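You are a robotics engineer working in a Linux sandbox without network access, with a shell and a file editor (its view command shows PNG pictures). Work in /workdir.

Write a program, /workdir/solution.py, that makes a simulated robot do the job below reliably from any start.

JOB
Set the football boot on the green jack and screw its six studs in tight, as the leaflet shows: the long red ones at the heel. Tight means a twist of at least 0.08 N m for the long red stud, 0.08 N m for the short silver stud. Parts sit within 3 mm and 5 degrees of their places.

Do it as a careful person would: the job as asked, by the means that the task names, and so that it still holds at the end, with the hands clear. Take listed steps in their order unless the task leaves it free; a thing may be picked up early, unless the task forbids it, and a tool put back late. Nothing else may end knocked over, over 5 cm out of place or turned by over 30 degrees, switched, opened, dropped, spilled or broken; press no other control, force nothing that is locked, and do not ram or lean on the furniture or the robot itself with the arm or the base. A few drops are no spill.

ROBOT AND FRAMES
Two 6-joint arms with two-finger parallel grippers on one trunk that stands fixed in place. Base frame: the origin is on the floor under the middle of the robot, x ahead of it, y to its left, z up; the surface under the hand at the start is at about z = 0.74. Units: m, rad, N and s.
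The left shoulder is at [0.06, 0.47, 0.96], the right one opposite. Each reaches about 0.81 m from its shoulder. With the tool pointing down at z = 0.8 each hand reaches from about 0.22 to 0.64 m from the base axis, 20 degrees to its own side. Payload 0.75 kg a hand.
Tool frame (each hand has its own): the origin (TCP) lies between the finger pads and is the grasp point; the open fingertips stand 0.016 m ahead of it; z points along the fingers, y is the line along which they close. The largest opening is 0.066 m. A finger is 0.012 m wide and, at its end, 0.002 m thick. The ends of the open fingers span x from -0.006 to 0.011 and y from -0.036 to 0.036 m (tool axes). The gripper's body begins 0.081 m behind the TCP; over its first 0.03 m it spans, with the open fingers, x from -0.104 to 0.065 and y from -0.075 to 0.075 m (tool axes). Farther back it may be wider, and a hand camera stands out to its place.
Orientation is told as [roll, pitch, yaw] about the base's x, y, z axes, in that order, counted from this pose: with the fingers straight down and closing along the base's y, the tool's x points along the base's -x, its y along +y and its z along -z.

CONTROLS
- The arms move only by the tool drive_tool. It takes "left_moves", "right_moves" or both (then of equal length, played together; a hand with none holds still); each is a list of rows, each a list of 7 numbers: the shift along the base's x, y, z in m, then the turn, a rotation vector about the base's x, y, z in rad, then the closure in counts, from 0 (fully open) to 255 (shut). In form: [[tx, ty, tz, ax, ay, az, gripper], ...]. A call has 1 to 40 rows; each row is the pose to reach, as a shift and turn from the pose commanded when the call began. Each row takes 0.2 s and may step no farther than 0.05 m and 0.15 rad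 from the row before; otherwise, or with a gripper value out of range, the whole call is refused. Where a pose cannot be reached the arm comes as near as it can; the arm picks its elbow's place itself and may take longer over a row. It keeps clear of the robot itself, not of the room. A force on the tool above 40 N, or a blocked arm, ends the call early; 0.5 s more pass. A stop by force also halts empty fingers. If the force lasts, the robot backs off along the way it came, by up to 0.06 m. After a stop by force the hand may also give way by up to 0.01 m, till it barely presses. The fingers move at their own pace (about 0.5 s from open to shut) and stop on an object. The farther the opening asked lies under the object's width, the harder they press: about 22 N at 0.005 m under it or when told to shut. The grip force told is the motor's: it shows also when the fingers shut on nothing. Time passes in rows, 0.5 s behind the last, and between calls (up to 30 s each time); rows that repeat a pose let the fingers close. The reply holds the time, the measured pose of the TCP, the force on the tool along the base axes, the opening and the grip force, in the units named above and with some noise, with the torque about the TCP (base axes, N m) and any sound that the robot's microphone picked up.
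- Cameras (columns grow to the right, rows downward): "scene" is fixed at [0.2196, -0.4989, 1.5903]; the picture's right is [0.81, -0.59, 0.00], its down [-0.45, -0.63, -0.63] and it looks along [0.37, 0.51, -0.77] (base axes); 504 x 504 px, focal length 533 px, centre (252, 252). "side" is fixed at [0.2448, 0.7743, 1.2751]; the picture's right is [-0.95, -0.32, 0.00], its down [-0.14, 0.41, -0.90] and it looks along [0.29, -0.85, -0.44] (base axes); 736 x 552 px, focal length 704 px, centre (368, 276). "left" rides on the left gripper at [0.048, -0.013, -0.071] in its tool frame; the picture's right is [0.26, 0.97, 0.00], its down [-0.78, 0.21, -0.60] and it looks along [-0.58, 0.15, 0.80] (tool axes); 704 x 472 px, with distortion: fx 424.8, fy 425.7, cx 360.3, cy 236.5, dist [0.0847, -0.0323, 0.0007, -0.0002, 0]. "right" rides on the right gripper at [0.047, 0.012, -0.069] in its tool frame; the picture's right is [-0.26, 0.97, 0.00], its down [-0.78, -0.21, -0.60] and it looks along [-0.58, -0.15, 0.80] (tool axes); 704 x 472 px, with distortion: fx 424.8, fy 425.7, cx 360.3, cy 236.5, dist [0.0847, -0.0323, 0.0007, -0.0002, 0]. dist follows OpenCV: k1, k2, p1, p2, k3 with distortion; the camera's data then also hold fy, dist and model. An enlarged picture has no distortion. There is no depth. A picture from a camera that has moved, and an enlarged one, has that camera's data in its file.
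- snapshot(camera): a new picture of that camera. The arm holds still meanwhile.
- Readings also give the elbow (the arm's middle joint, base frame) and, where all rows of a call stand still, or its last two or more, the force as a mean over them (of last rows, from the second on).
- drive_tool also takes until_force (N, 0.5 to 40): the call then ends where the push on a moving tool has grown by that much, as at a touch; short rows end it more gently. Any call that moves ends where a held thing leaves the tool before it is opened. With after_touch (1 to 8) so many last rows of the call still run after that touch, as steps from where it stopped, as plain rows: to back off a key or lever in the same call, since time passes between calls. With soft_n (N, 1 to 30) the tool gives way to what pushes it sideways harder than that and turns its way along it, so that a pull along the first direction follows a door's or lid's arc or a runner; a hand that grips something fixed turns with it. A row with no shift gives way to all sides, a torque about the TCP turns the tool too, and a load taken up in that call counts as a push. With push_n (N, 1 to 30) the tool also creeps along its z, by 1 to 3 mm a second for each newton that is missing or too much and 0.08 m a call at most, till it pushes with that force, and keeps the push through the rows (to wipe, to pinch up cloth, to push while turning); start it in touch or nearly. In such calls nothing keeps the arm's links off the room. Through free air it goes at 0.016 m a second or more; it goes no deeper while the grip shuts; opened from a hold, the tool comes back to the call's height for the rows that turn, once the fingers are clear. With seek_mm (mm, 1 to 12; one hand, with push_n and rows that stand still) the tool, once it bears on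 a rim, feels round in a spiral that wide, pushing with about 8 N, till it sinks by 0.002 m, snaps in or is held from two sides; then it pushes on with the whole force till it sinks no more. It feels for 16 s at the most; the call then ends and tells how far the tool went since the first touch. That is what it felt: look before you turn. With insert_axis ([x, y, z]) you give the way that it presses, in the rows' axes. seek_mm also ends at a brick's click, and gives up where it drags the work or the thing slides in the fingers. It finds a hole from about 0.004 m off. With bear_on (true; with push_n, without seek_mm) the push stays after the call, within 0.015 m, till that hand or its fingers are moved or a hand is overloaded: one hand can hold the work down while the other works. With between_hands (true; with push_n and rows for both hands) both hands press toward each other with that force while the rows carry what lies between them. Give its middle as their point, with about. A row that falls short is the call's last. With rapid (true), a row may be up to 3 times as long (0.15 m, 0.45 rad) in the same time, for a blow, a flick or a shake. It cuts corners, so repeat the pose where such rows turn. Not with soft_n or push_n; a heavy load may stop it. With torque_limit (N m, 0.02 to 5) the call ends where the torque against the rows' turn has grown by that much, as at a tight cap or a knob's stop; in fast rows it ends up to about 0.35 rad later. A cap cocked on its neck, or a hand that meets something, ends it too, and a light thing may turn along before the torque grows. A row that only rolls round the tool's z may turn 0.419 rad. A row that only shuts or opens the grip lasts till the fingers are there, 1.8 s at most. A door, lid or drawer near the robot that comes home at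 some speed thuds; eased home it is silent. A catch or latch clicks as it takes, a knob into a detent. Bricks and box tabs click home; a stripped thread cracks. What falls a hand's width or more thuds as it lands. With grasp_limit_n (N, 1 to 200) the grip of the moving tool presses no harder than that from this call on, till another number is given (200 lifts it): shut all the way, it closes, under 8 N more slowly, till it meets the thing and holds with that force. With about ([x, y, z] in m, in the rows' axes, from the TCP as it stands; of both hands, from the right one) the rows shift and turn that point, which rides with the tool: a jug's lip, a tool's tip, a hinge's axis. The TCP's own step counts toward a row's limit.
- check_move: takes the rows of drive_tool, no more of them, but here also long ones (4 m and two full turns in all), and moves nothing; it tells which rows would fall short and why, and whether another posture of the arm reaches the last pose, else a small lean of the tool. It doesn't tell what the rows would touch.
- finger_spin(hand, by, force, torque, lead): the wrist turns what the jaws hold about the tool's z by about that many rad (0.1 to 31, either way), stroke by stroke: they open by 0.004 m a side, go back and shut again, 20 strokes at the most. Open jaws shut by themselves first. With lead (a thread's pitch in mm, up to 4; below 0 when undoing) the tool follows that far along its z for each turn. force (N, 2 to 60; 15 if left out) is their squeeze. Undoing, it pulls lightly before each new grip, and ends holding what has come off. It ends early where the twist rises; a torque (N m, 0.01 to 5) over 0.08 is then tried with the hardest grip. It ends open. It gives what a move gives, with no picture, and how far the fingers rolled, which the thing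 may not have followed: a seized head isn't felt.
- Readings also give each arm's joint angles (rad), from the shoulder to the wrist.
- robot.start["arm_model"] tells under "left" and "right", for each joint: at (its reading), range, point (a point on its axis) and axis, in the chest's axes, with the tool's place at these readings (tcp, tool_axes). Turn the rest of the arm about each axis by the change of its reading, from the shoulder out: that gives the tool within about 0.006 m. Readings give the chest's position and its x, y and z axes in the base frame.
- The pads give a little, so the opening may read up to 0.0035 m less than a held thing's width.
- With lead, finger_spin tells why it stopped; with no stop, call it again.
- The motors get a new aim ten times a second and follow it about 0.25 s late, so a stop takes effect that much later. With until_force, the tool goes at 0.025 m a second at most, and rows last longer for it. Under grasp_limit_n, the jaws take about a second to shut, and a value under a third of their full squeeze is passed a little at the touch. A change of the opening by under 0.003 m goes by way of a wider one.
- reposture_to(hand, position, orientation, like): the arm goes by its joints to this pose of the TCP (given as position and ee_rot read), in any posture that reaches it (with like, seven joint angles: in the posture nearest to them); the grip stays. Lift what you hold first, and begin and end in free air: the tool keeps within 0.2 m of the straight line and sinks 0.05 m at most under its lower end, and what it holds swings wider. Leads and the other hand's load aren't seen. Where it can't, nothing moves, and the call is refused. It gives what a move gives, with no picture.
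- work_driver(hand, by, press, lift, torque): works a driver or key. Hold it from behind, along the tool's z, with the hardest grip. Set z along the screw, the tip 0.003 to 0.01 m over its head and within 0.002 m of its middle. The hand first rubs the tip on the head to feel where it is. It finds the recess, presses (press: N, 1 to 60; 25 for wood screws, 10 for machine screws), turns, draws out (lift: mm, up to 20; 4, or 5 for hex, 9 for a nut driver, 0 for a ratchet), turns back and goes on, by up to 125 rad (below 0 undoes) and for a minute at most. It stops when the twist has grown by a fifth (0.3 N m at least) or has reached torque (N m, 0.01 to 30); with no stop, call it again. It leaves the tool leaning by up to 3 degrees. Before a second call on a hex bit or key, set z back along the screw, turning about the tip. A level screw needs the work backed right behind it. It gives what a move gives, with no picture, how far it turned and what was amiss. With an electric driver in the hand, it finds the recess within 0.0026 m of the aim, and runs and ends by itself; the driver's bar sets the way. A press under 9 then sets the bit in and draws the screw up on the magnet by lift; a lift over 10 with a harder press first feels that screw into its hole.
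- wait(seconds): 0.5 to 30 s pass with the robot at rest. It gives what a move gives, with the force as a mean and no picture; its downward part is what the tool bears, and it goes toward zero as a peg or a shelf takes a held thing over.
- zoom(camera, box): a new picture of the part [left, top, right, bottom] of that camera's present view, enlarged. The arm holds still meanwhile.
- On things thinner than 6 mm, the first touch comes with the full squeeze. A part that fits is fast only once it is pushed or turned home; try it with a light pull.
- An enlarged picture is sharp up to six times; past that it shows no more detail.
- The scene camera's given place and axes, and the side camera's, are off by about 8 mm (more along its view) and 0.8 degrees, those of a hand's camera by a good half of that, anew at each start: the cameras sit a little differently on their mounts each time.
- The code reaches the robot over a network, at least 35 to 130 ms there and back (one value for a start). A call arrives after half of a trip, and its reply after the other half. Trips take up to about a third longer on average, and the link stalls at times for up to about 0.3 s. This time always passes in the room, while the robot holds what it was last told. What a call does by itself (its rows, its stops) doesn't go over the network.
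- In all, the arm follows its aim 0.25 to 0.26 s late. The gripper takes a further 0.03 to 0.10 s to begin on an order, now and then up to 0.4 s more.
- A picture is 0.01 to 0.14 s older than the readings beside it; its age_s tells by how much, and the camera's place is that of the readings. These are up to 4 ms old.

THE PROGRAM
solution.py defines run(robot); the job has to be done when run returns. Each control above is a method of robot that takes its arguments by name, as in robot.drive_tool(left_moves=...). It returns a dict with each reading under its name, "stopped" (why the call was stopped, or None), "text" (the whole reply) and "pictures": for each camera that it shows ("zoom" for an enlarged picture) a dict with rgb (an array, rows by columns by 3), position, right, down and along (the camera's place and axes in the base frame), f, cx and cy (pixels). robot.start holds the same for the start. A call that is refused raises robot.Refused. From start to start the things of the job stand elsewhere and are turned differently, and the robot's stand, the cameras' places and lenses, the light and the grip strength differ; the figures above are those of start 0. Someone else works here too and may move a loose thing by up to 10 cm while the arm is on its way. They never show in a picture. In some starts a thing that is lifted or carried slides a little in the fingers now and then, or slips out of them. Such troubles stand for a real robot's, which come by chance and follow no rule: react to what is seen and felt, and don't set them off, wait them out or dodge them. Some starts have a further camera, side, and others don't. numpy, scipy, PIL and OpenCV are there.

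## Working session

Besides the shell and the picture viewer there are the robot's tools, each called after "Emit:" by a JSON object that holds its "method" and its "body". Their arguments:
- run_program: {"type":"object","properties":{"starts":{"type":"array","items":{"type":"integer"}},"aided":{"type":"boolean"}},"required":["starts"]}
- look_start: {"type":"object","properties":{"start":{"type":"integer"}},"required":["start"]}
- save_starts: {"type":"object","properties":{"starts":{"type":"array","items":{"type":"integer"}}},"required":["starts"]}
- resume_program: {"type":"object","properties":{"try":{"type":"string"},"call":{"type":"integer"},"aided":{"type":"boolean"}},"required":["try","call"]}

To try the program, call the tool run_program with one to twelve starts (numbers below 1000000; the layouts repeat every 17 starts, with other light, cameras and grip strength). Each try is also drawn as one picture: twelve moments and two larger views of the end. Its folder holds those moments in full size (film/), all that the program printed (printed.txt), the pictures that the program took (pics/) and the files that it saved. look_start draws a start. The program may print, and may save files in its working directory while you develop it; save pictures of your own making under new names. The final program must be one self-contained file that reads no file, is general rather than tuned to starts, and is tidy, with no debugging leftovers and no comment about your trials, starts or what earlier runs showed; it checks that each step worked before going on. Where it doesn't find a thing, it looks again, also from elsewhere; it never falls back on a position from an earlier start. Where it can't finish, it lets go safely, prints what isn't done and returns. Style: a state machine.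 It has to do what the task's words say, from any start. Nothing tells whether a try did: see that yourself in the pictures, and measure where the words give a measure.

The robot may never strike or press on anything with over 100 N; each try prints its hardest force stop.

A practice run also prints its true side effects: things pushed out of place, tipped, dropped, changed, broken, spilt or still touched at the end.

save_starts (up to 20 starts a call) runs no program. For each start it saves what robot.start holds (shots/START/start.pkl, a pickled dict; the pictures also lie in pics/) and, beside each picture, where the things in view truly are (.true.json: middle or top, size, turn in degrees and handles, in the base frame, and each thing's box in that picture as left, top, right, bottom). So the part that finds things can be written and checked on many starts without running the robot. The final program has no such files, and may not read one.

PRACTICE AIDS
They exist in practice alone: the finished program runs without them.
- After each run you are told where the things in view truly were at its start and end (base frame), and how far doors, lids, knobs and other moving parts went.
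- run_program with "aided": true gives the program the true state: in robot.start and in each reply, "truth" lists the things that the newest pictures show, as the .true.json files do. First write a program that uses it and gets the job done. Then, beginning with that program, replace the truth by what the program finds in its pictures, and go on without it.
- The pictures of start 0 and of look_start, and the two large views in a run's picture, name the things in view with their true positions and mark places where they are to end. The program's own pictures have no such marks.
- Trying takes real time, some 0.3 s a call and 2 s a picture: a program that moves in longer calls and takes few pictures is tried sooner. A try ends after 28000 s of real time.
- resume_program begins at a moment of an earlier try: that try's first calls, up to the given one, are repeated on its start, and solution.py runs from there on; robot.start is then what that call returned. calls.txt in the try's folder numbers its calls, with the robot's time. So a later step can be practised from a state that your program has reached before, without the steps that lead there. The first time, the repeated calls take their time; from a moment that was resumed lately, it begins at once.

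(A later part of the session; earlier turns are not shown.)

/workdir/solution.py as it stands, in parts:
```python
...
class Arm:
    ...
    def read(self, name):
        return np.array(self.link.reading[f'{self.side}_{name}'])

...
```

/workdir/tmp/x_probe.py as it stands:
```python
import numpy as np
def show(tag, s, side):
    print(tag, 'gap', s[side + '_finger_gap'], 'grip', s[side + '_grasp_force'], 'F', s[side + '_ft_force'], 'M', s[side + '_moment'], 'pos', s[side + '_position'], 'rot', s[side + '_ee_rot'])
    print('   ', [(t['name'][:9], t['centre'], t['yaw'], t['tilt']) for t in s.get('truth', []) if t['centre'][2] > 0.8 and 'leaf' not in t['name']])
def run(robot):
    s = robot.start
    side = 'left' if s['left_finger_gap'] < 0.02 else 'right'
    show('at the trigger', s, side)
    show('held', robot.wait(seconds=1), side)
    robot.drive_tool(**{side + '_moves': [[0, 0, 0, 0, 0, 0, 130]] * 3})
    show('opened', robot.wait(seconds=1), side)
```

Emit:
{"method": "resume_program", "body": {"try": "065_start465987", "call": 1016, "aided": true}}

```text
start 465987: the program ran to its end; ended at 2324 s after 3 calls; force stops 0; side effects: none; picture: runs/067_start465987/film.png
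truly, at the start (base frame, m): football boot middle [0.568, 0.277, 0.816], turned -147.0 degrees; long red stud middle [0.53, -0.338, 0.767], turned -119.0 degrees; long red stud middle [0.622, -0.274, 0.767], turned -119.0 degrees; short silver stud middle [0.579, -0.25, 0.764], turned -119.0 degrees; short silver stud middle [0.554, -0.294, 0.764], turned -119.0 degrees; short silver stud middle [0.598, -0.318, 0.764], turned -119.0 degrees; short silver stud middle [0.574, -0.362, 0.764], turned -119.0 degrees; carrying board middle [0.568, 0.277, 0.787], turned -147.0 degrees
truly, at the end (base frame, m): football boot middle [0.56, -0.02, 0.844], turned 179.0 degrees; long red stud middle [0.528, -0.337, 0.767], turned -120.0 degrees; long red stud middle [0.583, 0.066, 0.904], turned 145.0 degrees; short silver stud middle [0.582, -0.097, 0.901], turned 125.0 degrees; short silver stud middle [0.534, -0.096, 0.902], turned 128.0 degrees; short silver stud middle [0.536, -0.047, 0.902], turned 131.0 degrees; short silver stud middle [0.586, -0.048, 0.901], turned 129.0 degrees; carrying board middle [0.569, 0.277, 0.787], turned -147.0 degrees; leaflet middle [0.839, -0.111, 0.873], turned -97.0 degrees; stud block middle [0.575, -0.306, 0.75], turned -120.0 degrees
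at the trigger gap 0.0163 grip 28.9 F [9.8, -10.3, -2.6] M [0.14, 0.08, 0.27] pos [0.5718, 0.0635, 0.9218] rot [-0.079, -0.766, -0.32]
    [('football ', [0.56, -0.02, 0.844], 179.0, 1), ('long red ', [0.583, 0.066, 0.904], 145.0, 1), ('short sil', [0.582, -0.097, 0.901], 125.0, 1), ('short sil', [0.534, -0.096, 0.902], 128.0, 1), ('short sil', [0.537, -0.047, 0.902], 131.0, 1), ('short sil', [0.587, -0.048, 0.901], 129.0, 1)]
held gap 0.0163 grip 28.8 F [9.6, -9.9, -3.3] M [0.12, 0.01, 0.23] pos [0.5716, 0.0636, 0.9219] rot [-0.077, -0.766, -0.323]
    [('football ', [0.56, -0.02, 0.844], 179.0, 1), ('long red ', [0.583, 0.066, 0.904], 145.0, 1), ('short sil', [0.582, -0.097, 0.901], 125.0, 1), ('short sil', [0.534, -0.096, 0.902], 128.0, 1), ('short sil', [0.536, -0.047, 0.902], 131.0, 1), ('short sil', [0.586, -0.048, 0.901], 129.0, 1)]
opened gap 0.0322 grip 0.1 F [9.0, -8.5, -1.6] M [0.14, 0.05, 0.08] pos [0.5719, 0.0638, 0.9218] rot [-0.064, -0.77, -0.349]
    [('football ', [0.56, -0.02, 0.844], 179.0, 1), ('long red ', [0.583, 0.066, 0.904], 145.0, 1), ('short sil', [0.582, -0.097, 0.901], 125.0, 1), ('short sil', [0.534, -0.096, 0.902], 128.0, 1), ('short sil', [0.536, -0.047, 0.902], 131.0, 1), ('short sil', [0.586, -0.048, 0.901], 129.0, 1)]
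```

Emit:
{"method": "resume_program", "body": {"try": "065_start914632", "call": 1183, "aided": true}}

```text
start 914632: the program ran to its end; ended at 2931 s after 3 calls; force stops 0; side effects: none; picture: runs/068_start914632/film.png
truly, at the start (base frame, m): football boot middle [0.615, 0.268, 0.816], turned 175.0 degrees; long red stud middle [0.501, -0.367, 0.767], turned -118.0 degrees; long red stud middle [0.591, -0.302, 0.767], turned -118.0 degrees; short silver stud middle [0.547, -0.279, 0.764], turned -118.0 degrees; short silver stud middle [0.524, -0.323, 0.764], turned -118.0 degrees; short silver stud middle [0.568, -0.346, 0.764], turned -118.0 degrees; short silver stud middle [0.545, -0.391, 0.764], turned -118.0 degrees; carrying board middle [0.615, 0.268, 0.787], turned 175.0 degrees; stud block middle [0.546, -0.335, 0.75], turned -118.0 degrees
truly, at the end (base frame, m): football boot middle [0.56, -0.019, 0.844], turned 179.0 degrees; long red stud middle [0.541, 0.067, 0.905], turned 95.0 degrees; long red stud middle [0.582, 0.067, 0.904], turned 171.0 degrees; short silver stud middle [0.534, -0.096, 0.902], turned 128.0 degrees; short silver stud middle [0.582, -0.097, 0.901], turned 125.0 degrees; short silver stud middle [0.536, -0.046, 0.902], turned 130.0 degrees; short silver stud middle [0.586, -0.047, 0.901], turned 127.0 degrees; carrying board middle [0.611, 0.268, 0.787], turned 177.0 degrees; leaflet middle [0.838, -0.003, 0.873], turned -82.0 degrees; stud block middle [0.545, -0.335, 0.75], turned -118.0 degrees
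at the trigger gap 0.0162 grip 26.1 F [-9.0, 4.5, -0.3] M [0.01, -0.15, 0.39] pos [0.5398, 0.0735, 0.9211] rot [-0.063, -0.743, -1.17]
    [('football ', [0.56, -0.019, 0.844], 179.0, 1), ('long red ', [0.541, 0.067, 0.905], 95.0, 1), ('long red ', [0.582, 0.067, 0.904], 171.0, 1), ('short sil', [0.534, -0.096, 0.902], 128.0, 1), ('short sil', [0.582, -0.096, 0.901], 125.0, 1), ('short sil', [0.536, -0.046, 0.902], 130.0, 1), ('short sil', [0.586, -0.047, 0.901], 127.0, 1)]
held gap 0.0162 grip 25.4 F [-8.3, 4.2, 0.0] M [-0.05, -0.03, 0.36] pos [0.5398, 0.0735, 0.9211] rot [-0.063, -0.743, -1.17]
    [('football ', [0.56, -0.019, 0.844], 179.0, 1), ('long red ', [0.541, 0.067, 0.905], 95.0, 1), ('long red ', [0.582, 0.067, 0.904], 171.0, 1), ('short sil', [0.534, -0.096, 0.902], 128.0, 1), ('short sil', [0.582, -0.097, 0.901], 125.0, 1), ('short sil', [0.536, -0.046, 0.902], 130.0, 1), ('short sil', [0.586, -0.047, 0.901], 127.0, 1)]
opened gap 0.032 grip 0.1 F [-0.3, -0.1, -0.5] M [0.02, -0.08, 0.07] pos [0.5398, 0.0733, 0.9213] rot [-0.066, -0.745, -1.166]
    [('football ', [0.56, -0.019, 0.844], 179.0, 1), ('long red ', [0.541, 0.067, 0.905], 95.0, 1), ('long red ', [0.582, 0.067, 0.904], 171.0, 1), ('short sil', [0.534, -0.096, 0.902], 128.0, 1), ('short sil', [0.582, -0.097, 0.901], 125.0, 1), ('short sil', [0.536, -0.046, 0.902], 130.0, 1), ('short sil', [0.586, -0.047, 0.901], 127.0, 1)]
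```

```bash
cd /workdir && cp solution.py tmp/x_probe.py && cp tmp/solution_064.py solution.py && cmp solution.py runs/065_start465987/solution.py && echo restored
```

```text
restored
```

```bash
cd /workdir; for d in runs/064_* runs/065_*; do cmp -s solution.py $d/solution.py || echo differs $d; done; grep -nE "^(import|from) " solution.py; grep -nE "open\(|imread|imwrite|pickle|truth|np\.(load|save)|TODO|dbg|trial|layout|earlier run" solution.py; grep -n "print(" solution.py; python - <<'E'
import ast,re
s=open('solution.py').read(); t=ast.parse(s)
names=[n.name for n in ast.walk(t) if isinstance(n,(ast.FunctionDef,ast.ClassDef))]+[x.id for n in t.body if isinstance(n,ast.Assign) for g in n.targets for x in ast.walk(g) if isinstance(x,ast.Name)]
print('unused:',[n for n in names if len(re.findall(r'\b'+n+r'\b',s))<2])
E
echo rolled: $(grep -l "has rolled" runs/06[45]_*/printed.txt | wc -l); cat runs/06[45]_*/printed.txt | sort | uniq -c
```

```text
7:from contextlib import suppress
8:from functools import partial
9:from itertools import product
11:import cv2
12:import numpy as np
13:from scipy import ndimage
14:from scipy.spatial.transform import Rotation
1293:                print(f'{state.__name__}: {setback}')
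1962:        print(f'Not done: {"; ".join(undone)}.' if undone else 'Done: the boot is on the jack, with six tight studs.')
unused: []
rolled: 20
     24 Done: the boot is on the jack, with six tight studs.
      1 check_stud: the stud does not show down on its socket
      5 check_stud: the stud is not seen in its socket
      1 feel_for_pin: the pin does not enter the last
     32 inspect_boot: the boot has rolled on the jack
      1 lift_boot: stopped in row 11 (left hand): the held thing left the tool
      1 tighten_stud: stopped in row 5 (right hand): the held thing left the tool
```

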